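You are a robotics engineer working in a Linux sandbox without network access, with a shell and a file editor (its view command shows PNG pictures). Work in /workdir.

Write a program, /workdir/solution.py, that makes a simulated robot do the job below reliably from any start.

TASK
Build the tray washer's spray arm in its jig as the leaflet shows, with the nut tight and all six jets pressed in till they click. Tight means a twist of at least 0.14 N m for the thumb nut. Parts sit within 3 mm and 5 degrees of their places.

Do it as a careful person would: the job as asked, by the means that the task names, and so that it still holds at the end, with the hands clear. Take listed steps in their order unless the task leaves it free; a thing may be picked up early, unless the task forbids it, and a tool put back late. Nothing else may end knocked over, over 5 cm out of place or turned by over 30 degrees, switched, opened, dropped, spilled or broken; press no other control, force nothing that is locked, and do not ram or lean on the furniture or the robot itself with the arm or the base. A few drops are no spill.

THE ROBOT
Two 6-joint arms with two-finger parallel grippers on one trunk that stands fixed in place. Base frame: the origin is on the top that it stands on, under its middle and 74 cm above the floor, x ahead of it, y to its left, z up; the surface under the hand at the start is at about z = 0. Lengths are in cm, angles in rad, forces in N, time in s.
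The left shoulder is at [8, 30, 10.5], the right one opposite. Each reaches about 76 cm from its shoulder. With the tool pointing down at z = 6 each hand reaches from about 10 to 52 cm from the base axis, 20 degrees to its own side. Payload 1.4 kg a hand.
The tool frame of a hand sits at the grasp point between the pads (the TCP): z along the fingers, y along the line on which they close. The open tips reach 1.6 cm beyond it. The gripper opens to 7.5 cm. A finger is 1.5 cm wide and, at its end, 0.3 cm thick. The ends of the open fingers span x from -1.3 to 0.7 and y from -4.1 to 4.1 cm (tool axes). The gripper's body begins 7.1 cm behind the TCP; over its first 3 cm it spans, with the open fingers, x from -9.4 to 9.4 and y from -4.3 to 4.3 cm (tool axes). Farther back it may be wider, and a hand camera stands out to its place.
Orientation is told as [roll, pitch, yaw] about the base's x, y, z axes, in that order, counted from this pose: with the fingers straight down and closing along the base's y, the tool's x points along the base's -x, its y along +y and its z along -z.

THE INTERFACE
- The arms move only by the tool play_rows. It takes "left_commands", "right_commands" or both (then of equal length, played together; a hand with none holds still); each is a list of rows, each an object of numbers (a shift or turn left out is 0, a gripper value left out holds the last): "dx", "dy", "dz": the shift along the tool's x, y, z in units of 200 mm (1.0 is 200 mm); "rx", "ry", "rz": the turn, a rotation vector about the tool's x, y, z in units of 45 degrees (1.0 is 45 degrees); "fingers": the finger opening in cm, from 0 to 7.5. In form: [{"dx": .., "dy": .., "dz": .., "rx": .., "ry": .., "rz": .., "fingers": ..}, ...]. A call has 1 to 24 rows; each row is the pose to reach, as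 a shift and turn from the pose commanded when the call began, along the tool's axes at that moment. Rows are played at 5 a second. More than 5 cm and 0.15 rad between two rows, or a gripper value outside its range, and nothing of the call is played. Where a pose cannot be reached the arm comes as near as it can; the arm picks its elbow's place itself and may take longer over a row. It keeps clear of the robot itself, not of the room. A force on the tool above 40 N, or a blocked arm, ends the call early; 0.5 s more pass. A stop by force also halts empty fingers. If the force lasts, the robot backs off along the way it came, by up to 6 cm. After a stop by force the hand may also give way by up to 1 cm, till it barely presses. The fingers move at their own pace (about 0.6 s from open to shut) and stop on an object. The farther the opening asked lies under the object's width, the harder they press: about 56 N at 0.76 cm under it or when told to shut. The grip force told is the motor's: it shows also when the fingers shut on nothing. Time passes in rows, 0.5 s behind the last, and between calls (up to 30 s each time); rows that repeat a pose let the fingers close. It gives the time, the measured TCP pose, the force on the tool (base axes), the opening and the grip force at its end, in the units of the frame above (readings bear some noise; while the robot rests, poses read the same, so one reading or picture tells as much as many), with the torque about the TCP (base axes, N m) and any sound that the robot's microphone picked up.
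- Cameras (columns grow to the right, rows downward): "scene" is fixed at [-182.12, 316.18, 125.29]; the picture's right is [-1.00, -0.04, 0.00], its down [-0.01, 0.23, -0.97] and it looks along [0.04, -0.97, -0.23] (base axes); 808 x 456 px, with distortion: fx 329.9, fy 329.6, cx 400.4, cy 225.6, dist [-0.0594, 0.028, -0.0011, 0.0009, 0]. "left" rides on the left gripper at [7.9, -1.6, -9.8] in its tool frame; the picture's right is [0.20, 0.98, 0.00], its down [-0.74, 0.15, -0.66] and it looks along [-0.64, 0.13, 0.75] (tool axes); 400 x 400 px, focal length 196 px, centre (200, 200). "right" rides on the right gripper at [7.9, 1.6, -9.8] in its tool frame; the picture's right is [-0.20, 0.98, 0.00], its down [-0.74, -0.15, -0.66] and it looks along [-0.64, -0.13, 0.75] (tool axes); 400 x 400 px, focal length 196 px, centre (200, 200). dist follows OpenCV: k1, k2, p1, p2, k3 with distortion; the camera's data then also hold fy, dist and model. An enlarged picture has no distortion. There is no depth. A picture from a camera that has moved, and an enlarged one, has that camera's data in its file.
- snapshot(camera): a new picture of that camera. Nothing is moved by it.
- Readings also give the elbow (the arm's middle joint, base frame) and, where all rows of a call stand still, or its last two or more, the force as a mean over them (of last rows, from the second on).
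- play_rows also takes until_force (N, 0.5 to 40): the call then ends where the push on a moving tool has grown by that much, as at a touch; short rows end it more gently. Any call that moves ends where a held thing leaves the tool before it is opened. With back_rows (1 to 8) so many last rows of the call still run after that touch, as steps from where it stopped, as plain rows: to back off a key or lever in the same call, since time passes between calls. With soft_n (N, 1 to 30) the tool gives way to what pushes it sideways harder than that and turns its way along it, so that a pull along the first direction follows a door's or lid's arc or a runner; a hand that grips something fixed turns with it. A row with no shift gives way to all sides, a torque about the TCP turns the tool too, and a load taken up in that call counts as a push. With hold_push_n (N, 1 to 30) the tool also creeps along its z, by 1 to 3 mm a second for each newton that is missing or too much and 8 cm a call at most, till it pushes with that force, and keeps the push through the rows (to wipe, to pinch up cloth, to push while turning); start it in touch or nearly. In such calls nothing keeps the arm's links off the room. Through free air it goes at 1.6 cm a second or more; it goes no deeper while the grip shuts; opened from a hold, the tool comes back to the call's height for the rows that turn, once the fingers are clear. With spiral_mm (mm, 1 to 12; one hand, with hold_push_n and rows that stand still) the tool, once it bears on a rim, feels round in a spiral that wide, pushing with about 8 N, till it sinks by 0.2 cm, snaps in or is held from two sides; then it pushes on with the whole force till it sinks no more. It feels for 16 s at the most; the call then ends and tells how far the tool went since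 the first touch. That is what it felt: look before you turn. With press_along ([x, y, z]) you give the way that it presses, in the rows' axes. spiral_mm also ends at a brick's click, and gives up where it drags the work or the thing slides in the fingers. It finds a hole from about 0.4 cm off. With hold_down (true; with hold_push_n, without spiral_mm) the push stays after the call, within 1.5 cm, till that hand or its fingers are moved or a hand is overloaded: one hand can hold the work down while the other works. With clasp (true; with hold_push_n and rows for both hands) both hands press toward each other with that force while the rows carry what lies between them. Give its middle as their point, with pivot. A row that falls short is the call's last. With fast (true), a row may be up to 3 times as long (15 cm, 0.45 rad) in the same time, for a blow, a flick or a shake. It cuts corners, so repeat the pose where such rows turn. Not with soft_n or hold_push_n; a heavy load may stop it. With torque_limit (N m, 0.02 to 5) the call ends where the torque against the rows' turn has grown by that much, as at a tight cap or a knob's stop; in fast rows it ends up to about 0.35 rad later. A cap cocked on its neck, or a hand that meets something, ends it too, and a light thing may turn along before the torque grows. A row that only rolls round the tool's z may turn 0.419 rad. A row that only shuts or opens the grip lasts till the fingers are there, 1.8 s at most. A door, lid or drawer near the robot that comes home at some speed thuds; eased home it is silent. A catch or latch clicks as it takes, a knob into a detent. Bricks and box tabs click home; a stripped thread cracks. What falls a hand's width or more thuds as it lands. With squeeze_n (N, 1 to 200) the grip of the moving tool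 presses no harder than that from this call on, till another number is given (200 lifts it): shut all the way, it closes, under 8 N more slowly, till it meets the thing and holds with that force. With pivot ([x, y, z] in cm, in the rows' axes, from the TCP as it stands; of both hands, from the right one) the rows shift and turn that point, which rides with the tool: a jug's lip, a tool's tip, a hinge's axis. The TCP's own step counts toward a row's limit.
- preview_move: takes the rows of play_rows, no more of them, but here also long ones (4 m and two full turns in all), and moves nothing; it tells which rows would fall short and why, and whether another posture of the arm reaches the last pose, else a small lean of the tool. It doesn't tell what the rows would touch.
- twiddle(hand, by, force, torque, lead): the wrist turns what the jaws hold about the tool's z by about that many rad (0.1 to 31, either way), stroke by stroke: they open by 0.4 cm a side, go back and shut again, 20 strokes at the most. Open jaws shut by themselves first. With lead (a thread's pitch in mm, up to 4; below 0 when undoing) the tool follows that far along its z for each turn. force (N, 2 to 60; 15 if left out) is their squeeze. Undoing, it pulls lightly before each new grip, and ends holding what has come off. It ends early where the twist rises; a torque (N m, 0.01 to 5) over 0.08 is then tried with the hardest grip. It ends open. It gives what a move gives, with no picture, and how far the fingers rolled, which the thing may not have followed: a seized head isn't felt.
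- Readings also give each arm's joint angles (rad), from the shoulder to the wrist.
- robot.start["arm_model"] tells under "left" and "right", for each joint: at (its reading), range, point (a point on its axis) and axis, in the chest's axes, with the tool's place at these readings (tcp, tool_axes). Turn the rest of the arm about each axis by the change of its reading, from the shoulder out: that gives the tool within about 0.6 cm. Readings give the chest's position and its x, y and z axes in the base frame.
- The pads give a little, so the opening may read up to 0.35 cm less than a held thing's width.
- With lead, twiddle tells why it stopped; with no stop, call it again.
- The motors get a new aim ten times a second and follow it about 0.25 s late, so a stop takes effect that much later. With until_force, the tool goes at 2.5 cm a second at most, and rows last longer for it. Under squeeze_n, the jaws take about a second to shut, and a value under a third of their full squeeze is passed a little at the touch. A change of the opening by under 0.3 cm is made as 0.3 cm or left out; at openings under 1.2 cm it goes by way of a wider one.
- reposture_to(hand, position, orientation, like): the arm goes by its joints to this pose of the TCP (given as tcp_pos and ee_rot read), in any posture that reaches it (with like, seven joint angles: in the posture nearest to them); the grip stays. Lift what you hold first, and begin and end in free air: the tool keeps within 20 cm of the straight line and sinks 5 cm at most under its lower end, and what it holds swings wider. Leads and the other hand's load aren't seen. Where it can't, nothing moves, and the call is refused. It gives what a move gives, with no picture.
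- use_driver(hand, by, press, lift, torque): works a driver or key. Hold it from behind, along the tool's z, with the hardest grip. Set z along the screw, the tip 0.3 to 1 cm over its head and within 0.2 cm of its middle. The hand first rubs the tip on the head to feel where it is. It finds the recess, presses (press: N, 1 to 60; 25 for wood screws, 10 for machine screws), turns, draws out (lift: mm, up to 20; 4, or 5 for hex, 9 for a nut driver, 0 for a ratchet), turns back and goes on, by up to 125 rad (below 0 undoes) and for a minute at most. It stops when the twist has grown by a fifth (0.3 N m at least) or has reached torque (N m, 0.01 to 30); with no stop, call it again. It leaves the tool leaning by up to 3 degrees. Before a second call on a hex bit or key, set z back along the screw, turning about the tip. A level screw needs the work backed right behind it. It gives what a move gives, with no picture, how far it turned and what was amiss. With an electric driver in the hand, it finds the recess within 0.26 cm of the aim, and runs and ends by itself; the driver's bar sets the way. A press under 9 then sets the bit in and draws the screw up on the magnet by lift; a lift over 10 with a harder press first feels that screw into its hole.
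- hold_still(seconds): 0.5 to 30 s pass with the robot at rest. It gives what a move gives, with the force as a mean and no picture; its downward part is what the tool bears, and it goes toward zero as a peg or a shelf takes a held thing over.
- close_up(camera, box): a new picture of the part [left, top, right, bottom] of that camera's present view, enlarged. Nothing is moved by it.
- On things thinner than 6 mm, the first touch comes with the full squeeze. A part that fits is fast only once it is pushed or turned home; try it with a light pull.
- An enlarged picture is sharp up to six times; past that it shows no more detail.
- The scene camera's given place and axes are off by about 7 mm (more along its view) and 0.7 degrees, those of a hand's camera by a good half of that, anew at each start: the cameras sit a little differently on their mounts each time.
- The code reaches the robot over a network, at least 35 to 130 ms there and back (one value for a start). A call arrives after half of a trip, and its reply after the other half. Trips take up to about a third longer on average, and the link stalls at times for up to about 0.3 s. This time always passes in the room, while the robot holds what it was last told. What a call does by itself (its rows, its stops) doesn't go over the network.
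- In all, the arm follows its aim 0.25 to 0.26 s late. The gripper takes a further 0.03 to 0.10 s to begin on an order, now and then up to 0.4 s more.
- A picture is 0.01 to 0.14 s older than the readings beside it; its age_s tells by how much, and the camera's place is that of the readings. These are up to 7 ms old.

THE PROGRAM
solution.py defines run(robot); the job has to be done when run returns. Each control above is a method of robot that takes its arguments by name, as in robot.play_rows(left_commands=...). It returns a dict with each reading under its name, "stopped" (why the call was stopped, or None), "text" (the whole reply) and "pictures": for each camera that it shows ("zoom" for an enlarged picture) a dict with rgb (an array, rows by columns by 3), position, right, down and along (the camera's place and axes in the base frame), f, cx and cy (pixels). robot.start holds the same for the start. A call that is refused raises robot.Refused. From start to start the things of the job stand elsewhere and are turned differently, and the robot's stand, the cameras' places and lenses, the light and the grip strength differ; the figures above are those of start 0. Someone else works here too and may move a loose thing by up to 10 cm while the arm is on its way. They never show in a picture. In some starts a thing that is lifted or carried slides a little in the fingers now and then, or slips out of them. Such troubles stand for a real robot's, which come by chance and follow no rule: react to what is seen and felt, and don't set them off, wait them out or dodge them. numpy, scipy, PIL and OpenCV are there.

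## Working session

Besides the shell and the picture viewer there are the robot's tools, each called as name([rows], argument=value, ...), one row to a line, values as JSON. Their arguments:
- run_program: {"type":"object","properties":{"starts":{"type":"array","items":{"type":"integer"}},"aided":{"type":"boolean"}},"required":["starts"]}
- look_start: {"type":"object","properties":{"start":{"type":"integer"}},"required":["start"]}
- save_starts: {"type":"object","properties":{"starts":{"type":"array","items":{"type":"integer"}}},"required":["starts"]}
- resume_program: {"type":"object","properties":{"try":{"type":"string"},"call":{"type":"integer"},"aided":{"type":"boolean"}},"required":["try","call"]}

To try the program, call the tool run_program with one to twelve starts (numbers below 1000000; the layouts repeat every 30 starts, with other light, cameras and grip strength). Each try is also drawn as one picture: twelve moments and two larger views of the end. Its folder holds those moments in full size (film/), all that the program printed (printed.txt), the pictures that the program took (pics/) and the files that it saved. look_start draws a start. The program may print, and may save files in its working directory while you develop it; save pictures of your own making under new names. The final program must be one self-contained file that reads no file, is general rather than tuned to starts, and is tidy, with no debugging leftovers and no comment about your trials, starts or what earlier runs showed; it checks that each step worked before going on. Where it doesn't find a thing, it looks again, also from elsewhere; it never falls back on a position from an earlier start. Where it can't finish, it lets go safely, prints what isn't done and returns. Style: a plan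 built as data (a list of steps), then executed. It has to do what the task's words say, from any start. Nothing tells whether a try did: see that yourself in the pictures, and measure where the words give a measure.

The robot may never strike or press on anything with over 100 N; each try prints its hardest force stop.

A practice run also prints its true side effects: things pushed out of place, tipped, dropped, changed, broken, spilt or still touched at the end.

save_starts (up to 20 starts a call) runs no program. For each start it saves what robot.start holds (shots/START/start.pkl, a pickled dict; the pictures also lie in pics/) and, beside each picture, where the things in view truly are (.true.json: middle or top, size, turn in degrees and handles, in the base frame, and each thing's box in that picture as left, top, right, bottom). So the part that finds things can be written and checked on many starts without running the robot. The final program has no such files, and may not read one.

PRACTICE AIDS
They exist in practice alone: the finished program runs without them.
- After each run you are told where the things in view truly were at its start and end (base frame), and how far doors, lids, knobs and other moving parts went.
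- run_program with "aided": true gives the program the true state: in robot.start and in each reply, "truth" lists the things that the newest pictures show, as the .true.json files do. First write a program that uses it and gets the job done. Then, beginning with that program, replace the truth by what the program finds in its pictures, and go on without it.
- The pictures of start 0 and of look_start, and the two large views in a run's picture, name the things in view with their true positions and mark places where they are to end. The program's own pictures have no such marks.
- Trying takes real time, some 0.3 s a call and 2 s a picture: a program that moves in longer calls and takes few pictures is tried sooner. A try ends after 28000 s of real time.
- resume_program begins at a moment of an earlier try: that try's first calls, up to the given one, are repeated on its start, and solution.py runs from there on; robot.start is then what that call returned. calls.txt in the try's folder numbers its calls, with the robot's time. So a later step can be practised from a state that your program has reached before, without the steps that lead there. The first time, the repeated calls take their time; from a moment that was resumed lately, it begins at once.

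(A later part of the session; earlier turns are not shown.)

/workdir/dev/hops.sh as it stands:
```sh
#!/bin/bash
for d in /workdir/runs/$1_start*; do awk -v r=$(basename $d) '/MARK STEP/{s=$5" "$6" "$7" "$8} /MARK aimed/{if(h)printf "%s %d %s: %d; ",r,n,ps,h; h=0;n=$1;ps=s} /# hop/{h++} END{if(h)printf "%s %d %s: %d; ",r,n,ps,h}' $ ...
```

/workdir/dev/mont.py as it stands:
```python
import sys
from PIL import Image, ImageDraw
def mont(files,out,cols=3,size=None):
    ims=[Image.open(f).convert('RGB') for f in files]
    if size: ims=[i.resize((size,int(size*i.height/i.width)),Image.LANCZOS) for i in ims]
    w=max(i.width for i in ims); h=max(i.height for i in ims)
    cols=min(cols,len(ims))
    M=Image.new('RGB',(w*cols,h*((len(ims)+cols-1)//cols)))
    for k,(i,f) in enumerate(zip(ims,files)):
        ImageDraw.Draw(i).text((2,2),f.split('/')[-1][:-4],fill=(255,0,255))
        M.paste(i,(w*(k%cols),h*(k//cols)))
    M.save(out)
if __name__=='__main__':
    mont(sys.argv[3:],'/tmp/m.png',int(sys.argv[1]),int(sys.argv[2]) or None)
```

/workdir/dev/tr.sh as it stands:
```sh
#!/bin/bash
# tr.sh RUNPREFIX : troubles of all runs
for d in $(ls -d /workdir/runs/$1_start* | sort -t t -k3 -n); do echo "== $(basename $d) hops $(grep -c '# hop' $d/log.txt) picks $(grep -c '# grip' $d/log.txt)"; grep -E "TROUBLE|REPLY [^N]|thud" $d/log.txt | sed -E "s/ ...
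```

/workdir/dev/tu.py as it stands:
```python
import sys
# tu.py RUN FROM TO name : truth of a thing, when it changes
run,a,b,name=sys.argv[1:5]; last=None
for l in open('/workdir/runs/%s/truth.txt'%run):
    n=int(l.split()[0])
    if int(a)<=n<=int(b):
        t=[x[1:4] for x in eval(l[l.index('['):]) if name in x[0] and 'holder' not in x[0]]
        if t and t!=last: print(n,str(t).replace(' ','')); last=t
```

run_program(starts=[3,4,9,11,16,18,30,31,32,35,36,38], aided=true)

```text
start 3: the program ran to its end; ended at 192 s after 150 calls; force stops 0; side effects: spray axle is still touched; picture: runs/035_start3/film.png
truly, at the start (base frame, cm): spray tube middle [20.4, 23.7, 1.3], turned -149.0 degrees; end stopper middle [72.1, 27.6, 1.0], turned 78.0 degrees; blue jet middle [40.4, 42.7, 1.0], turned 30.0 degrees; blue jet middle [61.5, 33.4, 1.0], turned -97.0 degrees; blue jet middle [43.5, 20.6, 2.2], turned -99.0 degrees; blue jet middle [66.7, 23.4, 1.0], turned -4.0 degrees; red jet middle [42.9, 36.9, 1.1], turned 63.0 degrees; jet holder middle [54.8, 37.1, 1.2], turned -135.0 degrees; leaflet middle [60.1, -7.4, 13.3], turned -135.0 degrees
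truly, at the end (base frame, cm): brass axle middle [11.6, -20.1, 3.4], turned -62.0 degrees; bearing ring middle [13.2, 2.9, 0.6], turned 168.0 degrees; spray tube middle [20.4, 23.7, 1.3], turned -149.0 degrees; jet holder middle [54.8, 37.1, 1.2], turned -135.0 degrees
Stopped, as there is no free way for the arm. Not done: set the axle into the jig's pocket; put the bearing ring over the axle; lay the spray tube over the axle; put the thumb nut on; tighten the thumb nut; push an end stopper in; push an end stopper in; press a blue jet in; press a blue jet in; press a blue jet in; press a blue jet in; press a red jet in; press a red jet in; take the hands clear

start 4: the program ran to its end; ended at 1422 s after 1070 calls; force stops 0; side effects: none; picture: runs/035_start4/film.png
truly, at the start (base frame, cm): brass axle middle [41.1, -35.1, 3.4], turned -12.0 degrees; bearing ring middle [23.3, -58.9, 0.6], turned -128.0 degrees; spray tube middle [18.9, -50.1, 1.3], turned -1.0 degrees; end stopper middle [42.7, 7.6, 1.0], turned -24.0 degrees; end stopper middle [42.3, -20.7, 1.0], turned 114.0 degrees; blue jet middle [15.2, -4.3, 1.0], turned 46.0 degrees; blue jet middle [26.5, -7.2, 1.0], turned 27.0 degrees; blue jet middle [38.6, -7.9, 1.0], turned 11.0 degrees; blue jet middle [26.0, 9.9, 1.0], turned 76.0 degrees; red jet middle [14.5, -12.5, 1.1], turned -74.0 degrees; red jet middle [23.9, 25.1, 1.1], turned 15.0 degrees; leaflet middle [61.1, -15.7, 13.3], turned -95.0 degrees; jet holder middle [19.7, 9.6, 1.2], turned -90.0 degrees
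truly, at the end (base frame, cm): brass axle middle [32.5, -21.0, 4.6], turned 0.0 degrees; bearing ring middle [32.5, -21.0, 3.2], turned -66.0 degrees; spray tube middle [32.5, -20.9, 5.1], turned 90.0 degrees; end stopper middle [32.4, -3.7, 5.1], turned 90.0 degrees; end stopper middle [32.6, -38.1, 5.1], turned -90.0 degrees; thumb nut middle [32.5, -21.0, 7.3], turned -108.0 degrees; blue jet middle [32.4, -10.4, 6.9], turned -173.0 degrees; blue jet middle [32.5, -15.4, 6.9], turned 158.0 degrees; blue jet middle [32.6, -31.4, 6.9], turned -151.0 degrees; blue jet middle [32.5, -26.4, 6.9], turned 170.0 degrees; red jet middle [32.6, -37.1, 6.5], turned -150.0 degrees; red jet middle [32.4, -4.7, 6.5], turned 137.0 degrees; jet holder middle [19.7, 9.6, 1.2], turned -90.0 degrees
The spray arm is built.

start 9: the program ran to its end; ended at 1465 s after 1140 calls; force stops 0; side effects: none; picture: runs/035_start9/film.png
truly, at the start (base frame, cm): brass axle middle [10.4, -1.4, 3.4], turned 81.0 degrees; bearing ring middle [48.9, -15.5, 0.6], turned -132.0 degrees; spray tube middle [20.2, 17.0, 1.3], turned -96.0 degrees; end stopper middle [43.2, 42.6, 1.0], turned -128.0 degrees; end stopper middle [17.1, -10.2, 1.0], turned 130.0 degrees; thumb nut middle [9.7, 12.7, 0.8], turned -84.0 degrees; blue jet middle [41.1, 26.6, 1.0], turned -94.0 degrees; blue jet middle [41.7, 54.9, 1.0], turned -56.0 degrees; blue jet middle [16.4, 49.2, 1.0], turned 82.0 degrees; red jet middle [41.5, 49.8, 1.1], turned 16.0 degrees; red jet middle [30.7, 63.7, 1.1], turned -72.0 degrees; leaflet middle [57.7, 14.3, 13.3], turned -102.0 degrees; jet holder middle [26.0, 49.5, 1.2], turned -94.0 degrees
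truly, at the end (base frame, cm): brass axle middle [32.5, 19.0, 4.6], turned 90.0 degrees; bearing ring middle [32.5, 19.0, 3.2], turned 80.0 degrees; spray tube middle [32.5, 19.0, 5.1], turned 90.0 degrees; end stopper middle [32.6, 36.2, 5.1], turned 90.0 degrees; end stopper middle [32.4, 1.8, 5.1], turned -90.0 degrees; thumb nut middle [32.5, 19.0, 7.3], turned -161.0 degrees; blue jet middle [32.5, 8.5, 6.9], turned -169.0 degrees; blue jet middle [32.5, 13.5, 6.9], turned -144.0 degrees; blue jet middle [32.5, 29.5, 6.9], turned 152.0 degrees; blue jet middle [32.5, 24.5, 6.9], turned -128.0 degrees; red jet middle [32.5, 35.2, 6.5], turned 126.0 degrees; red jet middle [32.4, 2.8, 6.5], turned 180.0 degrees; jet holder middle [26.0, 49.5, 1.2], turned -94.0 degrees
The spray arm is built.

start 11: the program ran to its end; ended at 1695 s after 1282 calls; force stops 0; side effects: none; picture: runs/035_start11/film.png
truly, at the start (base frame, cm): brass axle middle [13.5, -2.2, 3.4], turned 137.0 degrees; bearing ring middle [20.1, 10.2, 0.6], turned -131.0 degrees; spray tube middle [22.4, 26.0, 1.3], turned 31.0 degrees; end stopper middle [65.0, 49.4, 1.0], turned 93.0 degrees; end stopper middle [33.4, -24.2, 1.0], turned 27.0 degrees; thumb nut middle [33.6, 0.7, 0.8], turned -96.0 degrees; blue jet middle [68.1, 28.0, 1.0], turned 27.0 degrees; blue jet middle [51.8, 21.1, 0.9], turned -75.0 degrees; blue jet middle [48.0, 46.3, 1.0], turned -30.0 degrees; blue jet middle [33.7, 0.6, 2.5], turned -100.0 degrees; red jet middle [45.8, 9.0, 1.1], turned 117.0 degrees; red jet middle [65.4, 35.4, 1.1], turned 176.0 degrees; jet holder middle [54.8, 37.1, 1.2], turned -135.0 degrees; leaflet middle [63.9, 0.1, 13.3], turned -141.0 degrees
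truly, at the end (base frame, cm): brass axle middle [36.5, 11.7, 4.6], turned 135.0 degrees; bearing ring middle [36.5, 11.7, 3.2], turned 95.0 degrees; spray tube middle [36.4, 11.6, 5.1], turned -135.0 degrees; end stopper middle [48.6, 23.8, 5.1], turned 45.0 degrees; end stopper middle [24.2, -0.5, 5.1], turned -135.0 degrees; thumb nut middle [36.5, 11.7, 7.3], turned 22.0 degrees; blue jet middle [40.3, 15.5, 6.9], turned 139.0 degrees; blue jet middle [29.0, 4.2, 6.9], turned 157.0 degrees; blue jet middle [43.9, 19.0, 6.9], turned 106.0 degrees; blue jet middle [32.5, 7.7, 6.9], turned 151.0 degrees; red jet middle [24.9, 0.2, 6.4], turned -14.0 degrees; red jet middle [47.9, 23.1, 6.5], turned 114.0 degrees; jet holder middle [54.8, 37.1, 1.2], turned -135.0 degrees
The spray arm is built.

start 16: the program ran to its end; ended at 1459 s after 1173 calls; force stops 0; side effects: none; picture: runs/035_start16/film.png
truly, at the start (base frame, cm): brass axle middle [43.1, -35.1, 3.4], turned -137.0 degrees; bearing ring middle [38.0, -22.9, 0.6], turned -58.0 degrees; spray tube middle [22.4, -12.6, 1.3], turned -91.0 degrees; end stopper middle [43.7, -13.2, 1.0], turned 90.0 degrees; blue jet middle [44.8, 23.8, 1.0], turned -21.0 degrees; blue jet middle [40.3, 12.9, 1.0], turned 120.0 degrees; red jet middle [43.4, 32.3, 1.1], turned 165.0 degrees; jet holder middle [27.5, 30.0, 1.2], turned -90.0 degrees; leaflet middle [58.2, 9.6, 13.3], turned -90.0 degrees
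truly, at the end (base frame, cm): brass axle middle [32.5, -0.9, 4.6], turned -90.0 degrees; bearing ring middle [32.5, -0.9, 3.2], turned -145.0 degrees; spray tube middle [32.5, -0.9, 5.1], turned -90.0 degrees; end stopper middle [32.5, -18.1, 5.1], turned -90.0 degrees; thumb nut middle [32.5, -0.9, 7.3], turned 18.0 degrees; blue jet middle [32.5, -6.4, 6.9], turned -138.0 degrees; blue jet middle [32.5, 4.6, 6.9], turned -145.0 degrees; blue jet middle [32.4, 9.6, 6.9], turned -143.0 degrees; blue jet middle [32.5, -11.4, 6.9], turned 179.0 degrees; red jet middle [32.5, -17.1, 6.4], turned -143.0 degrees; jet holder middle [27.5, 30.0, 1.2], turned -90.0 degrees
The spray arm is built.

start 18: the program ran to its end; ended at 1324 s after 1066 calls; force stops 0; side effects: none; picture: runs/035_start18/film.png
truly, at the start (base frame, cm): brass axle middle [42.6, -8.7, 3.4], turned -160.0 degrees; spray tube middle [16.3, -6.6, 1.3], turned -62.0 degrees; end stopper middle [41.8, 14.8, 1.0], turned -43.0 degrees; end stopper middle [42.4, -24.5, 1.0], turned 130.0 degrees; thumb nut middle [37.2, -39.2, 0.8], turned 111.0 degrees; blue jet middle [41.5, 31.6, 1.0], turned 66.0 degrees; blue jet middle [35.1, 12.1, 1.0], turned 26.0 degrees; blue jet middle [34.0, -17.1, 2.2], turned 91.0 degrees; red jet middle [49.8, 30.5, 1.1], turned 61.0 degrees; jet holder middle [27.5, 25.0, 1.2], turned -90.0 degrees; leaflet middle [58.2, -5.2, 13.3], turned -90.0 degrees
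truly, at the end (base frame, cm): brass axle middle [32.5, -6.0, 4.6], turned 90.0 degrees; bearing ring middle [32.5, -6.0, 3.2], turned -60.0 degrees; spray tube middle [32.5, -6.0, 5.1], turned -90.0 degrees; end stopper middle [32.5, -23.3, 5.1], turned -90.0 degrees; blue jet middle [32.5, 4.5, 6.9], turned 146.0 degrees; red jet middle [32.5, -22.3, 6.4], turned -103.0 degrees; jet holder middle [27.5, 25.0, 1.2], turned -90.0 degrees
The spray arm is built.

start 30: the program ran to its end; ended at 1392 s after 1098 calls; force stops 0; side effects: none; picture: runs/035_start30/film.png
truly, at the start (base frame, cm): brass axle middle [26.3, -1.5, 3.4], turned 7.0 degrees; bearing ring middle [18.1, -15.9, 0.6], turned -141.0 degrees; spray tube middle [11.8, 1.8, 1.3], turned 87.0 degrees; end stopper middle [51.2, 44.3, 1.0], turned 132.0 degrees; end stopper middle [38.3, -16.0, 1.0], turned 174.0 degrees; thumb nut middle [44.9, -27.0, 0.8], turned 40.0 degrees; blue jet middle [38.9, 29.6, 1.0], turned -179.0 degrees; blue jet middle [35.2, 45.2, 1.0], turned -163.0 degrees; blue jet middle [34.9, 39.1, 1.0], turned -56.0 degrees; red jet middle [16.6, 31.7, 1.1], turned 68.0 degrees; red jet middle [45.9, 37.0, 1.1], turned -100.0 degrees; jet holder middle [27.5, 40.0, 1.2], turned -90.0 degrees; leaflet middle [59.7, -0.3, 13.3], turned -91.0 degrees
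truly, at the end (base frame, cm): brass axle middle [32.5, 9.0, 4.6], turned -90.0 degrees; bearing ring middle [32.6, 9.0, 3.2], turned 18.0 degrees; spray tube middle [32.5, 9.0, 5.1], turned 90.0 degrees; end stopper middle [32.4, 26.2, 5.1], turned 90.0 degrees; end stopper middle [32.6, -8.2, 5.1], turned -90.0 degrees; thumb nut middle [32.5, 9.0, 7.3], turned -111.0 degrees; blue jet middle [32.4, 19.5, 6.9], turned -156.0 degrees; blue jet middle [32.5, 14.5, 6.9], turned -158.0 degrees; blue jet middle [32.5, 3.5, 6.9], turned -146.0 degrees; blue jet middle [32.5, -1.5, 6.9], turned -131.0 degrees; red jet middle [32.4, 25.2, 6.4], turned 96.0 degrees; red jet middle [32.6, -7.2, 6.5], turned -174.0 degrees; jet holder middle [27.5, 40.0, 1.2], turned -90.0 degrees
The spray arm is built.

start 31: the program ran to its end; ended at 1459 s after 1080 calls; force stops 0; side effects: none; picture: runs/035_start31/film.png
truly, at the start (base frame, cm): spray tube middle [36.2, -17.4, 1.3], turned 90.0 degrees; end stopper middle [33.8, -43.6, 1.0], turned -4.0 degrees; blue jet middle [39.7, 14.4, 1.0], turned 19.0 degrees; jet holder middle [22.5, 15.0, 1.2], turned -90.0 degrees; leaflet middle [55.9, -10.0, 13.3], turned -93.0 degrees
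truly, at the end (base frame, cm): spray tube middle [27.5, -16.0, 5.1], turned 90.0 degrees; end stopper middle [27.5, -33.2, 5.1], turned -89.0 degrees; red jet middle [27.5, -32.1, 6.5], turned -117.0 degrees; jet holder middle [22.5, 15.0, 1.2], turned -90.0 degrees
The spray arm is built.

start 32: the program ran to its end; ended at 1298 s after 1007 calls; force stops 0; side effects: none; picture: runs/035_start32/film.png
truly, at the start (base frame, cm): bearing ring middle [36.5, -14.9, 0.6], turned 74.0 degrees; spray tube middle [24.4, 1.6, 1.3], turned -83.0 degrees; end stopper middle [35.3, -21.3, 1.0], turned -50.0 degrees; blue jet middle [31.8, 23.5, 1.0], turned -159.0 degrees; blue jet middle [36.3, 34.7, 1.0], turned 101.0 degrees; blue jet middle [37.9, 41.7, 1.0], turned 126.0 degrees; jet holder middle [27.5, 35.0, 1.2], turned -90.0 degrees; leaflet middle [55.2, 12.5, 13.3], turned -89.0 degrees
truly, at the end (base frame, cm): brass axle middle [32.5, 4.0, 4.6], turned 90.0 degrees; spray tube middle [32.5, 4.0, 5.1], turned -90.0 degrees; end stopper middle [32.5, 21.3, 5.1], turned 90.0 degrees; thumb nut middle [32.5, 4.0, 7.3], turned 88.0 degrees; blue jet middle [32.5, -6.5, 6.9], turned 172.0 degrees; blue jet middle [32.5, -1.5, 6.9], turned -172.0 degrees; blue jet middle [32.5, 9.5, 6.9], turned -165.0 degrees; red jet middle [32.5, 20.2, 6.4], turned -170.0 degrees; jet holder middle [27.5, 35.0, 1.2], turned -90.0 degrees
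The spray arm is built.

start 35: the program ran to its end; ended at 1386 s after 1096 calls; force stops 0; side effects: none; picture: runs/035_start35/film.png
truly, at the start (base frame, cm): brass axle middle [37.3, -28.2, 3.4], turned 92.0 degrees; bearing ring middle [12.8, -23.3, 0.6], turned 61.0 degrees; spray tube middle [20.9, -7.3, 1.3], turned -93.0 degrees; end stopper middle [8.8, 2.0, 1.0], turned -130.0 degrees; end stopper middle [41.4, -17.0, 1.0], turned 18.0 degrees; thumb nut middle [39.3, -2.2, 0.8], turned -153.0 degrees; blue jet middle [16.0, 7.4, 1.0], turned -85.0 degrees; blue jet middle [18.0, 25.7, 1.0], turned -174.0 degrees; blue jet middle [25.7, 15.4, 1.0], turned 1.0 degrees; blue jet middle [45.0, 28.5, 1.0], turned 132.0 degrees; red jet middle [38.0, 5.8, 1.4], turned -32.0 degrees; red jet middle [39.8, 27.3, 1.1], turned -110.0 degrees; jet holder middle [27.5, 25.0, 1.2], turned -90.0 degrees; leaflet middle [58.7, -6.5, 13.3], turned -99.0 degrees
truly, at the end (base frame, cm): brass axle middle [32.5, -6.0, 4.6], turned 180.0 degrees; bearing ring middle [32.5, -5.9, 3.2], turned 0.0 degrees; spray tube middle [32.5, -5.9, 5.1], turned -90.0 degrees; end stopper middle [32.4, -23.1, 5.1], turned -91.0 degrees; end stopper middle [32.6, 11.3, 5.1], turned 90.0 degrees; thumb nut middle [32.5, -6.0, 7.3], turned 41.0 degrees; blue jet middle [32.5, -16.4, 6.9], turned 150.0 degrees; blue jet middle [32.5, -11.4, 6.9], turned 178.0 degrees; blue jet middle [32.5, -0.4, 6.9], turned 131.0 degrees; blue jet middle [32.5, 4.6, 6.9], turned -159.0 degrees; red jet middle [32.4, -22.1, 6.4], turned -29.0 degrees; red jet middle [32.6, 10.3, 6.4], turned -135.0 degrees; jet holder middle [27.5, 25.0, 1.2], turned -90.0 degrees
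The spray arm is built.

start 36: the program ran to its end; ended at 2042 s after 1754 calls; force stops 1, the hardest at 40 N; side effects: none; picture: runs/035_start36/film.png
truly, at the start (base frame, cm): bearing ring middle [45.4, -44.2, 0.6], turned 113.0 degrees; spray tube middle [23.2, -22.8, 1.3], turned -71.0 degrees; end stopper middle [51.8, 29.1, 1.0], turned -17.0 degrees; thumb nut middle [41.4, -28.3, 0.8], turned 26.0 degrees; blue jet middle [34.1, -15.2, 2.1], turned -132.0 degrees; red jet middle [45.6, -8.5, 1.1], turned -79.0 degrees; red jet middle [37.7, 20.6, 1.1], turned 177.0 degrees; jet holder middle [27.5, 20.0, 1.2], turned -90.0 degrees; leaflet middle [61.2, -11.2, 13.3], turned -86.0 degrees
truly, at the end (base frame, cm): brass axle middle [35.8, 9.2, 2.1], turned 38.0 degrees; bearing ring middle [36.7, 8.3, 2.0], turned -133.0 degrees; spray tube middle [35.2, 9.8, 2.2], turned -134.0 degrees; thumb nut middle [33.8, 11.1, 2.2], turned 48.0 degrees; blue jet middle [41.2, 18.5, 1.6], turned -136.0 degrees; blue jet middle [26.6, 3.5, 2.7], turned -137.0 degrees; blue jet middle [37.7, 14.9, 1.9], turned 39.0 degrees; blue jet middle [30.1, 7.0, 2.4], turned 46.0 degrees; red jet middle [34.5, 5.2, 1.2], turned 72.0 degrees; red jet middle [22.5, -0.6, 2.8], turned 55.0 degrees; jet holder middle [27.5, 20.0, 1.2], turned -90.0 degrees
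Stopped, as no hand can take the red jet. Not done: press a red jet in; press a red jet in; take the hands clear

start 38: the program ran to its end; ended at 1330 s after 1056 calls; force stops 0; side effects: none; picture: runs/035_start38/film.png
truly, at the start (base frame, cm): spray tube middle [16.2, 15.5, 1.3], turned -88.0 degrees; end stopper middle [34.9, -15.1, 1.0], turned 110.0 degrees; thumb nut middle [41.0, -8.6, 0.8], turned 154.0 degrees; blue jet middle [34.0, 18.0, 2.2], turned 22.0 degrees; blue jet middle [45.2, 13.6, 1.0], turned -71.0 degrees; red jet middle [37.7, 25.0, 1.1], turned 137.0 degrees; jet holder middle [27.5, 40.0, 1.2], turned -90.0 degrees; leaflet middle [59.9, 13.1, 13.3], turned -89.0 degrees
truly, at the end (base frame, cm): brass axle middle [32.5, 9.0, 4.6], turned -90.0 degrees; bearing ring middle [32.5, 9.0, 3.2], turned 161.0 degrees; spray tube middle [32.5, 9.0, 5.1], turned -90.0 degrees; end stopper middle [32.6, -8.2, 5.1], turned -90.0 degrees; thumb nut middle [32.5, 9.0, 7.3], turned -52.0 degrees; blue jet middle [32.5, 3.5, 6.9], turned -169.0 degrees; blue jet middle [32.5, -1.5, 6.9], turned 173.0 degrees; red jet middle [32.6, -7.2, 6.5], turned 21.0 degrees; jet holder middle [27.5, 40.0, 1.2], turned -90.0 degrees
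The spray arm is built.
```

```bash
cd /workdir; bash dev/tr.sh 035 14; bash dev/hops.sh 035
```

```text
== 035_start3 hops 0 picks 3
120 REPLY stopped in row 2 (left hand): the held thing left the tool; the commanded pose is now the measured one []
120 set the axle into the jig's pocket 'the axle has slipped out of the fingers'
150 REPLY stopped in row 1 (right hand): the arm was blocked (arm near the robot's body); the commanded pose is now the measured o
150 set the axle into the jig's pocket 'there is no free way for the arm' x14
150 take the hands clear 'there is no free way for the arm' x3
== 035_start4 hops 0 picks 19
== 035_start9 hops 0 picks 19
132 put the bearing ring over the axle 'a pose is out of reach'
132 put the bearing ring over the axle 'the ring cannot be fitted as it is held'
263 put the thumb nut on 'the nut is not where it seemed to be'
== 035_start11 hops 0 picks 22
61 clear the jig 'the nut is not where it seemed to be'
260 put the thumb nut on 'the nut is not where it seemed to be'
594 REPLY stopped in row 2 (right hand): the arm was blocked; the commanded pose is now the measured one []
== 035_start16 hops 0 picks 23
139 REPLY stopped in row 12 (right hand): the held thing left the tool; the commanded pose is now the measured one []
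139 set the axle into the jig's pocket 'the arm was stopped on its way'
240 REPLY stopped in row 21 (right hand): the held thing left the tool; the commanded pose is now the measured one []
240 set the axle into the jig's pocket 'the arm was stopped on its way'
== 035_start18 hops 0 picks 20
== 035_start30 hops 0 picks 19
== 035_start31 hops 0 picks 20
798 press a blue jet in 'the blue jet does not lie as expected'
801 press a blue jet in 'the blue jet is not where it seemed to be'
== 035_start32 hops 2 picks 17
== 035_start35 hops 3 picks 18
== 035_start36 hops 16 picks 25
1007 press a red jet in 'the red jet does not sit as it should'
1252 press a red jet in 'the red jet does not go in'
1536 press a red jet in 'the red jet does not sit as it should'
1540 press a red jet in 'the red jet is not where it seemed to be' x2
1615 REPLY None ['heard: thud']
1615 # push 5 left -4.04 [-3.66 1.65 -3.98 -0.04 -0.21 -0.12] [-11.8 4.9 14.6] heard: thud
1624 press a red jet in 'the red jet does not sit as it should'
1628 press a red jet in 'the red jet is not where it seemed to be'
1722 press a red jet in 'the red jet does not sit as it should'
1726 press a red jet in 'the red jet is not where it seemed to be'
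1742 REPLY stopped in row 4 (left hand): the force on the tool passed its limit at 40 N (the readings are from after the stop); th
1742 press a red jet in 'the fingers have met something'
1749 press a red jet in 'no hand can take the red jet'
== 035_start38 hops 0 picks 18
335 put the thumb nut on 'the nut does not lie as expected'
339 put the thumb nut on 'the nut is not where it seemed to be'
035_start32 247 put the bearing ring: 2; 035_start35 251 lay the spray tube: 3; 035_start36 1082 press a red jet: 6; 035_start36 1272 press a red jet: 10; 
```

```bash
cd /workdir && cat dev/lg.sh; bash dev/lg.sh 035_start3 57 150 "fit " | cut -c1-200 | uniq | head -70; grep -E "^(149|150) " runs/035_start3/replies.txt | cut -c1-1200
```

```text
#!/bin/bash
# lg.sh RUN FROM [TO] [grep-out pattern]
awk -v a=$2 -v b=${3:-99999} '$1>=a && $1<=b' /workdir/runs/$1/log.txt | grep -v -E "${4:-^$}" | sed -E 's/ +/ /g; s/\[ /[/g; s/ \]/]/g; s/-0\. /0 /g; s/0\. /0 /g; s/ # / /' | cut -c1-150
59 ['blue jet0 0.89 255', 'blue jet0 0.32 75', 'blue jet0 0.23 119', 'blue jet1 0.20 0']
59 plan blue jet 0 [43.43 20.41 2.16] home 0.08 direct inf
59 detour 3.59 ('left', array([30 , 20.8]), np.float64(0.6583000000000001), np.float64(1.91))
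59 route 2.60 0 2 [2.21 0.13]
71 at grasp [-0.03 -0.05 0.01 0.01 0 -0.]
72 grip blue jet 1.78 1.91 [0.04 0.03 0 -0.01 0 0.]
73 route 3.00 0 2 [0.06 3.37]
77 touch left 3.22 lag 0.00 [-0.03 0.1 0 -0.01 0 -0.01] [-1. 0.1 -0.9]
78 touch left 3.10 lag 0.17 [0.04 -0.27 0 0.01 0 -0.] [0.2 0.6 -1.4]
79 touch left 2.60 lag 0.00 [0.03 0 0 0 0 0.] [0.6 0 0.4]
80 touch left 2.30 lag 0.00 [0.03 0.01 0 0 0 0.] [-0.4 0.1 0.3]
81 touch left 2.07 lag 0.07 [0.02 0.02 0 0 0 0.] [0.8 0.6 0.3]
82 touch left 1.69 lag 0.00 [-0.01 0.01 0 0 0 -0.] [-1.8 0.7 -0.9]
83 touch left 1.52 lag 0.13 [-0.01 -0.04 0 0.01 0 -0.] [1.3 -0.1 0.4]
84 touch left 1.20 lag 0.11 [0.03 0.05 0 0 0 0.] [-0.2 -0.4 1.]
85 touch left 0.89 lag 0.10 [0.02 0.02 0 0 0 0.] [-0.1 0.7 0.8]
86 touch left 0.58 lag 0.10 [0.03 -0.04 0 0 0 -0.] [0.5 -0.2 1.2]
87 touch left 0.22 lag 0.04 [0.01 -0.04 0 0 0 -0.] [0.5 -0.5 0.9]
88 touch left 0.08 lag 0.19 [0 -0.06 0 0 0 0.] [-1.5 0 1.5]
89 touch left 0.06 lag 0.47 [0 -0.05 0 0 0 0.] [-1. 0.4 4.7]
90 touch left 0.03 lag 0.74 [0.03 -0.04 0 0 0 0.] [-1.1 0.3 7.]
95 MARK STEP 2 set the axle into the jig's pocket clock 120 real 161 cpu 18
95 seats [0.] [0]
95 route 1.20 0 2 [1.46 5.]
96 route 1.10 0 2 [5. 2.45]
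99 ['axle0 0.75 29', 'axle0 0.43 75', 'stopper4 0.26 0', 'axle1 0.24 180']
99 plan axle 0 [11.31 -19.77 3.4] home 0.00 direct 0.26
99 route 1.10 0 2 [2.74 5.]
100 route 4.30 0 2 [5. 1.04]
117 at grasp [0.8 -0.03 -1.78 0 0.02 0.]
118 grip axle 1.49 1.60 [-0.8 0.04 1.7 0 -0.02 0.]
120 REPLY stopped in row 2 (left hand): the held thing left the tool; the commanded pose is now the measured one []
120 TROUBLE set the axle into the jig's pocket Trouble('the axle has slipped out of the fingers')
120 route 0.50 0 2 [3.54 5.]
123 ['axle0 0.73 29', 'axle0 0.54 75', 'stopper0 0.35 180', 'stopper4 0.34 14']
123 yellow [12. -18.4 1.] 0.99 axle 0.73
123 seats [0.] [0]
123 route 0.50 0 2 [5. 2.66]
127 ['axle1 0.90 195', 'axle0 0.78 29', 'axle0 0.37 75', 'stopper0 0.32 224']
127 plan axle 1 [8.68 -20.87 1.19] home 0.00 direct inf
127 detour 9.95 ('right', array([13.2, -10.]), np.float64(7.4672), np.float64(3.539999999999999))
127 route 3.80 0 2 [3.93 5.]
129 route 2.60 0 2 [5. 1.18]
148 at grasp [0.79 -0.78 -3.47 -0.02 -0.01 0.04]
149 grip axle 1.54 3.54 [-0.75 0.68 3.49 0.02 0.01 -0.04]
150 REPLY stopped in row 1 (right hand): the arm was blocked (arm near the robot's body); the commanded pose is now the measured one []
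150 route 103.50 149 4 [-1.04 0.01]
150 TROUBLE set the axle into the jig's pocket Trouble('there is no free way for the arm')
150 detour 2.12 ('right', array([13.2, -10.]), np.float64(7.4672), 1.6600000000000001)
150 route 103.50 149 4 [-1.04 0.01]
150 TROUBLE set the axle into the jig's pocket Trouble('there is no free way for the arm')
150 detour 2.12 ('right', array([13.2, -10.]), np.float64(7.4672), 1.6600000000000001)
150 route 103.50 149 4 [-1.04 0.01]
150 TROUBLE set the axle into the jig's pocket Trouble('there is no free way for the arm')
150 detour 2.12 ('right', array([13.2, -10.]), np.float64(7.4672), 1.6600000000000001)
150 route 103.50 149 4 [-1.04 0.01]
150 TROUBLE set the axle into the jig's pocket Trouble('there is no free way for the arm')
150 detour 2.12 ('right', array([13.2, -10.]), np.float64(7.4672), 1.6600000000000001)
150 route 103.50 149 4 [-1.04 0.01]
150 TROUBLE set the axle into the jig's pocket Trouble('there is no free way for the arm')
150 detour 2.12 ('right', array([13.2, -10.]), np.float64(7.4672), 1.6600000000000001)
150 route 103.50 149 4 [-1.04 0.01]
150 TROUBLE set the axle into the jig's pocket Trouble('there is no free way for the arm')
150 detour 2.12 ('right', array([13.2, -10.]), np.float64(7.4672), 1.6600000000000001)
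150 route 103.50 149 4 [-1.04 0.01]
150 TROUBLE set the axle into the jig's pocket Trouble('there is no free way for the arm')
150 detour 2.12 ('right', array([13.2, -10.]), np.float64(7.4672), 1.6600000000000001)
150 route 103.50 149 4 [-1.04 0.01]
150 TROUBLE set the axle into the jig's pocket Trouble('there is no free way for the arm')
150 detour 2.12 ('right', array([13.2, -10.]), np.float64(7.4672), 1.6600000000000001)
149 play_rows {'right_commands': 3} clock: 191.0 | left_tcp_pos: [19.5, 45.22, 15.0] | left_ee_rot: [0.005, 0.0, 0.85] | left_force: [0.8, 1.5, 0.8] | left_mean force: [0.98, 0.28, 0.73] | left_ft_torque: [0.0, 0.02, 0.05] | left_finger_gap: 6.0 | left_finger_force: 0.0 | left_joint angles: [-0.841, -0.091, 0.0, 1.813, 1.419, 1.576, 0.007] | left_elbow: [5.8, 29.7, 36.78] | right_tcp_pos: [10.79, -20.33, 5.66] | right_ee_rot: [0.012, 0.412, 0.363] | right_force: [0.8, -1.3, 0.6] | right_mean force: [0.16, -0.4, 0.15] | right_ft_torque: [0.01, -0.05, -0.04] | right_finger_gap: 1.54 | right_finger_force: 57.3 | right_joint angles: [0.73, -0.079, 0.0, 2.335, 1.271, 1.415, 0.339] | right_elbow: [5.91, -30.1, 36.81] | right joints allow a turn about the tool's z of: [0.0, -0.349] | chest position: [-0.01, -0.0, 10.51] | chest axes: [[1.0, 0.0, 0.0], [0.0, 1.0, 0.0], [0.0, 0.0, 1.0]]
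150 play_rows {'right_commands': 4} clock: 191.8 | left_tcp_pos: [19.52, 45.19, 14.99] | left_ee_rot: [0.006, 0.002, 0.848] | left_force: [-0.4, -0.1, -0.5] | left_ft_torque: [0.03, 0.01, 0.01] | left_finger_gap: 6.0 | left_finger_force: 0.0 | left_joint angles: [-0.841, -0.089, 0.0, 1.813, 1.419, 1.576, 0.009] | left_elbow: [5.8, 29.7, 36.78] | right_tcp_pos: [10.8, -20.33, 5.66] | right_ee_rot: [0.012, 0.412, 0.363] | right_force: [0.7, -0.2, 0.3] | right_ft_torque: [-0.01, -0.02, 0.04] | right_finger_gap: 1.54 | right_finger_force: 56.4 | right_joint angles: [0.73, -0.079, 0.0, 2.335, 1.269, 1.415, 0.339] | right_elbow: [5.91, -30.1, 36.81] | right joints allow a turn about the tool's z of: [0.0, -0.349] | chest position: [-0.01, -0.0, 10.51] | chest axes: [[1.0, 0.0, 0.0], [0.0, 1.0, 0.0], [0.0, 0.0, 1.0]] | stops so far: 1 | stopped in row 1 (right hand): the arm was blocked (arm near the robot's body); the commanded pose is now the measured one
```

```bash
cd /workdir && bash dev/lg.sh 035_start36 940 1012 | cut -c1-170 | tail -75; python dev/tu.py 035_start36 960 1012 "red jet"
```

```text
947 fit red jet q 0.87 ev 920/1051 strain 0.6 [-0.01 0.07 0 -0.09 -0.08 0.17]
947 fit red jet q 0.87 ev 922/1055 strain 0.0 [-0.02 0.08 0 -0.04 0.27 0.17]
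949 at grasp [0.11 0.09 0.04 0 0 -0.]
950 grip red jet 2.07 2.20 [-0.1 -0.07 -0.04 0 0 -0.]
952 fit red jet q 0.92 ev 773/848 strain 0.6 [0 0.03 -0.02 0.39 -0.67 -0.46]
952 fit red jet q 0.79 ev 695/942 strain 7.3 [0.14 0.07 -0.14 3.98 1.49 4.32]
952 route 2.40 0 2 [3.17 1.07]
955 fit red jet q 0.95 ev 806/840 strain 1.2 [0 0 0.06 0.02 -0.29 -0.88]
956 fit jig q 0.82 ev 273/329 strain 9.1 [0.24 -0.21 -0.1 -0.29 -0.03 -0.08]
956 fit holder q 0.82 ev 328/454 strain 42.8 [-0.08 0.58 0.3 -0.01 -0.01 0.13]
957 fit jig q 0.77 ev 233/337 strain 16.6 [-0.01 0.18 -0.09 -0.49 0.25 -0.04]
957 fit tube q 0.44 ev 61/140 strain 3.7 [0.1 0.05 0.01 -0.15 0.07 0.55]
957 fit blue jet q 0.35 ev 36/148 strain 6.4 [-0.15 -0.26 0.03 0.1 -0.07 0.09]
957 fit red jet q 0.94 ev 407/435 strain 0.3 [0.02 0 -0.01 0.13 -0.45 -0.2]
957 miss 0.33
960 fit jig q 0.84 ev 247/345 strain 10.8 [0.03 0.32 -0.19 0.23 0.34 0.05]
960 fit tube q 0.45 ev 70/147 strain 0.1 [0 0.02 0 0.02 0 -0.08]
960 fit blue jet q 0.29 ev 65/189 strain 0.2 [-0.02 0.04 -0.01 0.01 -0.02 0.02]
960 fit red jet q 0.90 ev 389/429 strain 1.1 [0.03 0.01 -0.03 0.61 -0.72 -0.01]
960 fit red jet q 0.88 ev 369/474 strain 6.9 [0.15 -0.05 -0.19 -1.72 -3.34 1.25]
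960 miss 0.17
963 fit jig q 0.62 ev 131/210 strain 1.4 [-0.02 0.07 -0.08 -0.08 0.13 0.]
963 fit red jet q 0.94 ev 805/851 strain 3.2 [-0.04 -0.02 0.09 -0.75 0.62 0.69]
963 miss 0.06
966 fit jig q 0.61 ev 146/178 strain 8.1 [0.03 0.21 -0.18 -0.1 -0.22 0.05]
966 fit tube q 0.00 ev 0/186 strain 0.0 [0.06 -0.22 -0.02 0.1 0.02 -0.19]
966 fit red jet q 0.95 ev 806/841 strain 1.9 [-0.02 -0.01 0.06 -0.44 0.2 0.67]
966 miss 0.10
969 fit jig q 0.61 ev 128/179 strain 0.6 [0.01 0.05 0.02 -0.04 -0.06 0.05]
969 fit tube q 0.00 ev 0/142 strain 0.0 [-0.07 -0.28 -0.04 0.08 -0.03 0.18]
969 fit red jet q 0.94 ev 808/842 strain 1.1 [-0.01 -0.01 0.04 -0.48 0.14 -0.03]
969 miss 0.02
969 MARK aimed clock 1201 real 1135 cpu 81
970 touch left 2.01 lag 0.20 [0 -0.03 0 0 0.01 0.] [-0.5 -1.9 2.4]
971 touch left 1.98 lag 0.48 [0.01 -0.06 0.01 0 0.01 0.] [0.5 -0.2 1.3]
972 touch left 1.96 lag 0.76 [0.01 -0.07 0.01 0 0.01 -0.] [-1. 0.6 3.5]
973 touch left 1.95 lag 1.05 [0.06 -0.02 0.07 0 0.01 -0.] [-1.4 -0.5 4.3]
974 touch left 1.93 lag 1.33 [0.07 0 0.08 0 0.02 -0.] [-1.5 1.8 4.1]
975 touch left 1.91 lag 1.61 [0.07 0.02 0.08 0 0.01 -0.] [-1.8 0.5 5.3]
976 push 5 left 1.83 [0.07 -0.01 0.07 0 0.01 0.] [-0.6 -1. 5.] 
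977 push 7 left 1.76 [0.06 -0.04 0.06 0 0.01 -0.] [-0.3 1.3 8.5] 
978 push 9 left 1.68 [0.01 -0.04 0.01 0 0.01 -0.] [-0.3 0.8 9.9] 
979 push 11 left 1.64 [-0.01 -0.04 -0.01 0 0.01 -0.] [0 -0.7 11.5] 
980 push 13 left 1.59 [-0.01 -0.04 -0.01 0 0 -0.] [-0.3 -0.3 14.8] 
981 push 15 left 1.54 [-0.01 -0.05 -0.01 0 0 -0.] [-0.8 -0.8 17.6] 
982 push 17 left 1.50 [-0.01 -0.07 -0.01 0 0 -0.01] [-0.2 -1.1 18.9] 
983 push 19 left 1.47 [-0.01 -0.1 -0.02 0 0 -0.01] [0.4 0.7 20.5] 
984 push 21 left 1.38 [-0.04 -0.12 -0.04 0 0 -0.01] [1. 2.1 21.1] 
985 push 23 left 1.03 [-0.03 -0.33 -0.03 0.01 0 -0.] [1. 1.6 22.4] 
986 push 23 left -1.31 [0.05 -1.52 0.05 0.08 -0.03 0.05] [3.6 0.7 16.1] 
987 push 23 left -1.49 [0.14 -1.67 0.15 0.07 -0.01 0.04] [0.3 1.9 25.9] 
989 eased 0.71 [-0.2 0.8 2.4]
990 push 5 left 0.59 [0.35 -1.34 0.39 0.05 0.04 0.03] [0.1 3. 4.9] 
991 push 7 left 0.55 [0.34 -1.33 0.37 0.05 0.04 0.03] [-0.3 1.9 7.9] 
992 push 9 left 0.50 [0.33 -1.34 0.36 0.05 0.04 0.03] [-0.4 3.3 9.1] 
993 push 11 left 0.46 [0.32 -1.34 0.35 0.05 0.03 0.03] [-0.4 3. 12.5] 
994 push 13 left 0.43 [0.31 -1.37 0.34 0.05 0.03 0.03] [-1.3 2.5 14.] 
995 push 15 left 0.23 [0.27 -1.37 0.29 0.05 0.03 0.02] [1.4 0.4 13.6] 
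996 push 17 left -0.18 [0.2 -1.4 0.22 0.05 0.01 0.03] [0.9 2.7 16.4] 
997 push 17 left -0.24 [0.2 -1.41 0.22 0.05 0.01 0.03] [0.9 3.6 18.] 
998 push 19 left -0.42 [0.2 -1.48 0.22 0.05 0.01 0.01] [-1.4 2.6 19.5] 
999 push 21 left -0.65 [0.2 -1.61 0.21 0.05 0.01 0.] [-1. 3.1 21.3] 
1000 push 23 left -0.86 [0.19 -1.68 0.2 0.05 0.01 0.] [-0.9 5.5 24.1] 
1001 eased 0.10 [-0.2 -1.5 4.8]
1005 fit jig q 0.96 ev 283/307 strain 7.2 [-0.19 -0.32 0.26 0.06 -0.01 -0.41]
1005 fit tube q 0.43 ev 98/245 strain 0.1 [0.01 -0.03 0 -0.01 0 0.08]
1005 fit red jet q 0.17 ev 45/155 strain 9.6 [-0.15 0.32 -0.36 -1.02 -0.07 0.]
1007 fit jig q 0.97 ev 262/181 strain 2.6 [0.02 -0.05 -0.13 0.33 -0.09 -0.24]
1007 fit tube q 0.56 ev 91/197 strain 0.9 [-0.05 -0.07 -0.01 -0.01 -0.02 0.19]
1007 fit red jet q 0.01 ev 4/212 strain 0.1 [0.01 0.01 0.47 -0.04 0.03 0.02]
1007 TROUBLE press a red jet in Trouble('the red jet does not sit as it should')
1007 seats [9. 0.8] [0 0.]
1007 route 3.20 0 2 [1.8 5.]
1009 route 2.90 0 2 [5. 5.]
1012 fit jig q 0.70 ev 492/678 strain 3.6 [0.15 0.02 -0.02 0.35 -0.05 0.47]
960 [[[45.6,-8.5,1.1],-79.0,90],[[32.6,5.9,9.0],-135.0,1]]
961 [[[45.6,-8.5,1.1],-79.0,90],[[32.5,5.9,8.7],-135.0,2]]
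962 [[[45.6,-8.5,1.1],-79.0,90],[[32.5,6.0,8.8],-135.0,2]]
964 [[[45.6,-8.5,1.1],-79.0,90],[[32.6,6.1,8.6],-135.0,1]]
965 [[[45.6,-8.5,1.1],-79.0,90],[[32.5,6.1,8.6],-135.0,1]]
967 [[[45.6,-8.5,1.1],-79.0,90],[[32.6,6.1,8.6],-135.0,1]]
968 [[[45.6,-8.5,1.1],-79.0,90],[[32.6,6.2,8.3],-135.0,1]]
970 [[[45.6,-8.5,1.1],-79.0,90],[[32.6,6.2,8.2],-136.0,0]]
973 [[[45.6,-8.5,1.1],-79.0,90],[[32.7,6.2,8.2],-136.0,0]]
976 [[[45.6,-8.5,1.1],-79.0,90],[[32.7,6.2,8.2],-136.0,1]]
977 [[[45.6,-8.5,1.1],-79.0,90],[[32.7,6.2,8.2],-136.0,0]]
978 [[[45.6,-8.5,1.1],-79.0,90],[[32.7,6.2,8.2],-135.0,0]]
984 [[[45.6,-8.5,1.1],-79.0,90],[[32.7,6.2,8.1],-135.0,1]]
985 [[[45.6,-8.5,1.1],-79.0,90],[[32.7,6.4,7.8],-135.0,0]]
986 [[[45.6,-8.5,1.1],-79.0,90],[[32.3,7.7,5.4],-134.0,5]]
987 [[[45.6,-8.5,1.1],-79.0,90],[[32.3,7.8,5.4],-135.0,4]]
988 [[[45.6,-8.5,1.1],-79.0,90],[[32.7,8.4,7.0],-134.0,7]]
989 [[[45.6,-8.5,1.1],-79.0,90],[[32.7,8.5,7.0],-134.0,7]]
990 [[[45.6,-8.5,1.1],-79.0,90],[[32.6,7.5,7.1],-134.0,3]]
992 [[[45.6,-8.5,1.1],-79.0,90],[[32.6,7.4,7.1],-134.0,3]]
995 [[[45.6,-8.5,1.1],-79.0,90],[[32.6,7.5,6.9],-134.0,3]]
996 [[[45.6,-8.5,1.1],-79.0,90],[[32.5,7.5,6.5],-134.0,3]]
998 [[[45.6,-8.5,1.1],-79.0,90],[[32.5,7.6,6.3],-133.0,2]]
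999 [[[45.6,-8.5,1.1],-79.0,90],[[32.5,7.6,6.1],-133.0,2]]
1000 [[[45.6,-8.5,1.1],-79.0,90],[[32.5,7.7,6.0],-133.0,2]]
1001 [[[45.6,-8.5,1.1],-79.0,90],[[32.5,7.5,6.5],-134.0,2]]
```

```bash
cd /workdir && python dev/mont.py 3 500 runs/035_start36/fits/{0956,0957,0960,0963,0969,1005}.jpg; grep -E "^(955) " runs/035_start36/replies.txt | tr '|' '\n' | grep -E "tcp|joint angles|rot"; bash dev/lg.sh 035_start36 900 947 "fit |touch|push" | tail -12;  python dev/tu.py 035_start36 900 970 "tube"
```

```text
900 ['red jet0 0.92 0', 'red jet0 0.17 180', 'red jet1 0.14 0']
900 plan red jet 0 [37.74 20.52 1.1] home 0.72 direct inf
900 detour 3.18 ('left', array([38.4, 20.8]), np.float64(0.42000000000000004), np.float64(2.2))
900 route 1.00 0 2 [5. 1.5]
911 at grasp [-0.12 0 0.02 0 0 -0.]
912 grip red jet 2.11 2.20 [0.11 -0.01 -0.02 0 0 0.]
913 route 1.40 0 2 [3.25 3.51]
936 seats [0.72 0.8] [0 0.]
936 plan red jet 0 [38.68 20 1.1] home 0.72 direct 0.74
936 route 3.20 0 2 [1.17 1.57]
900 [[[32.5,-11.0,5.1],90.0,0]]
```

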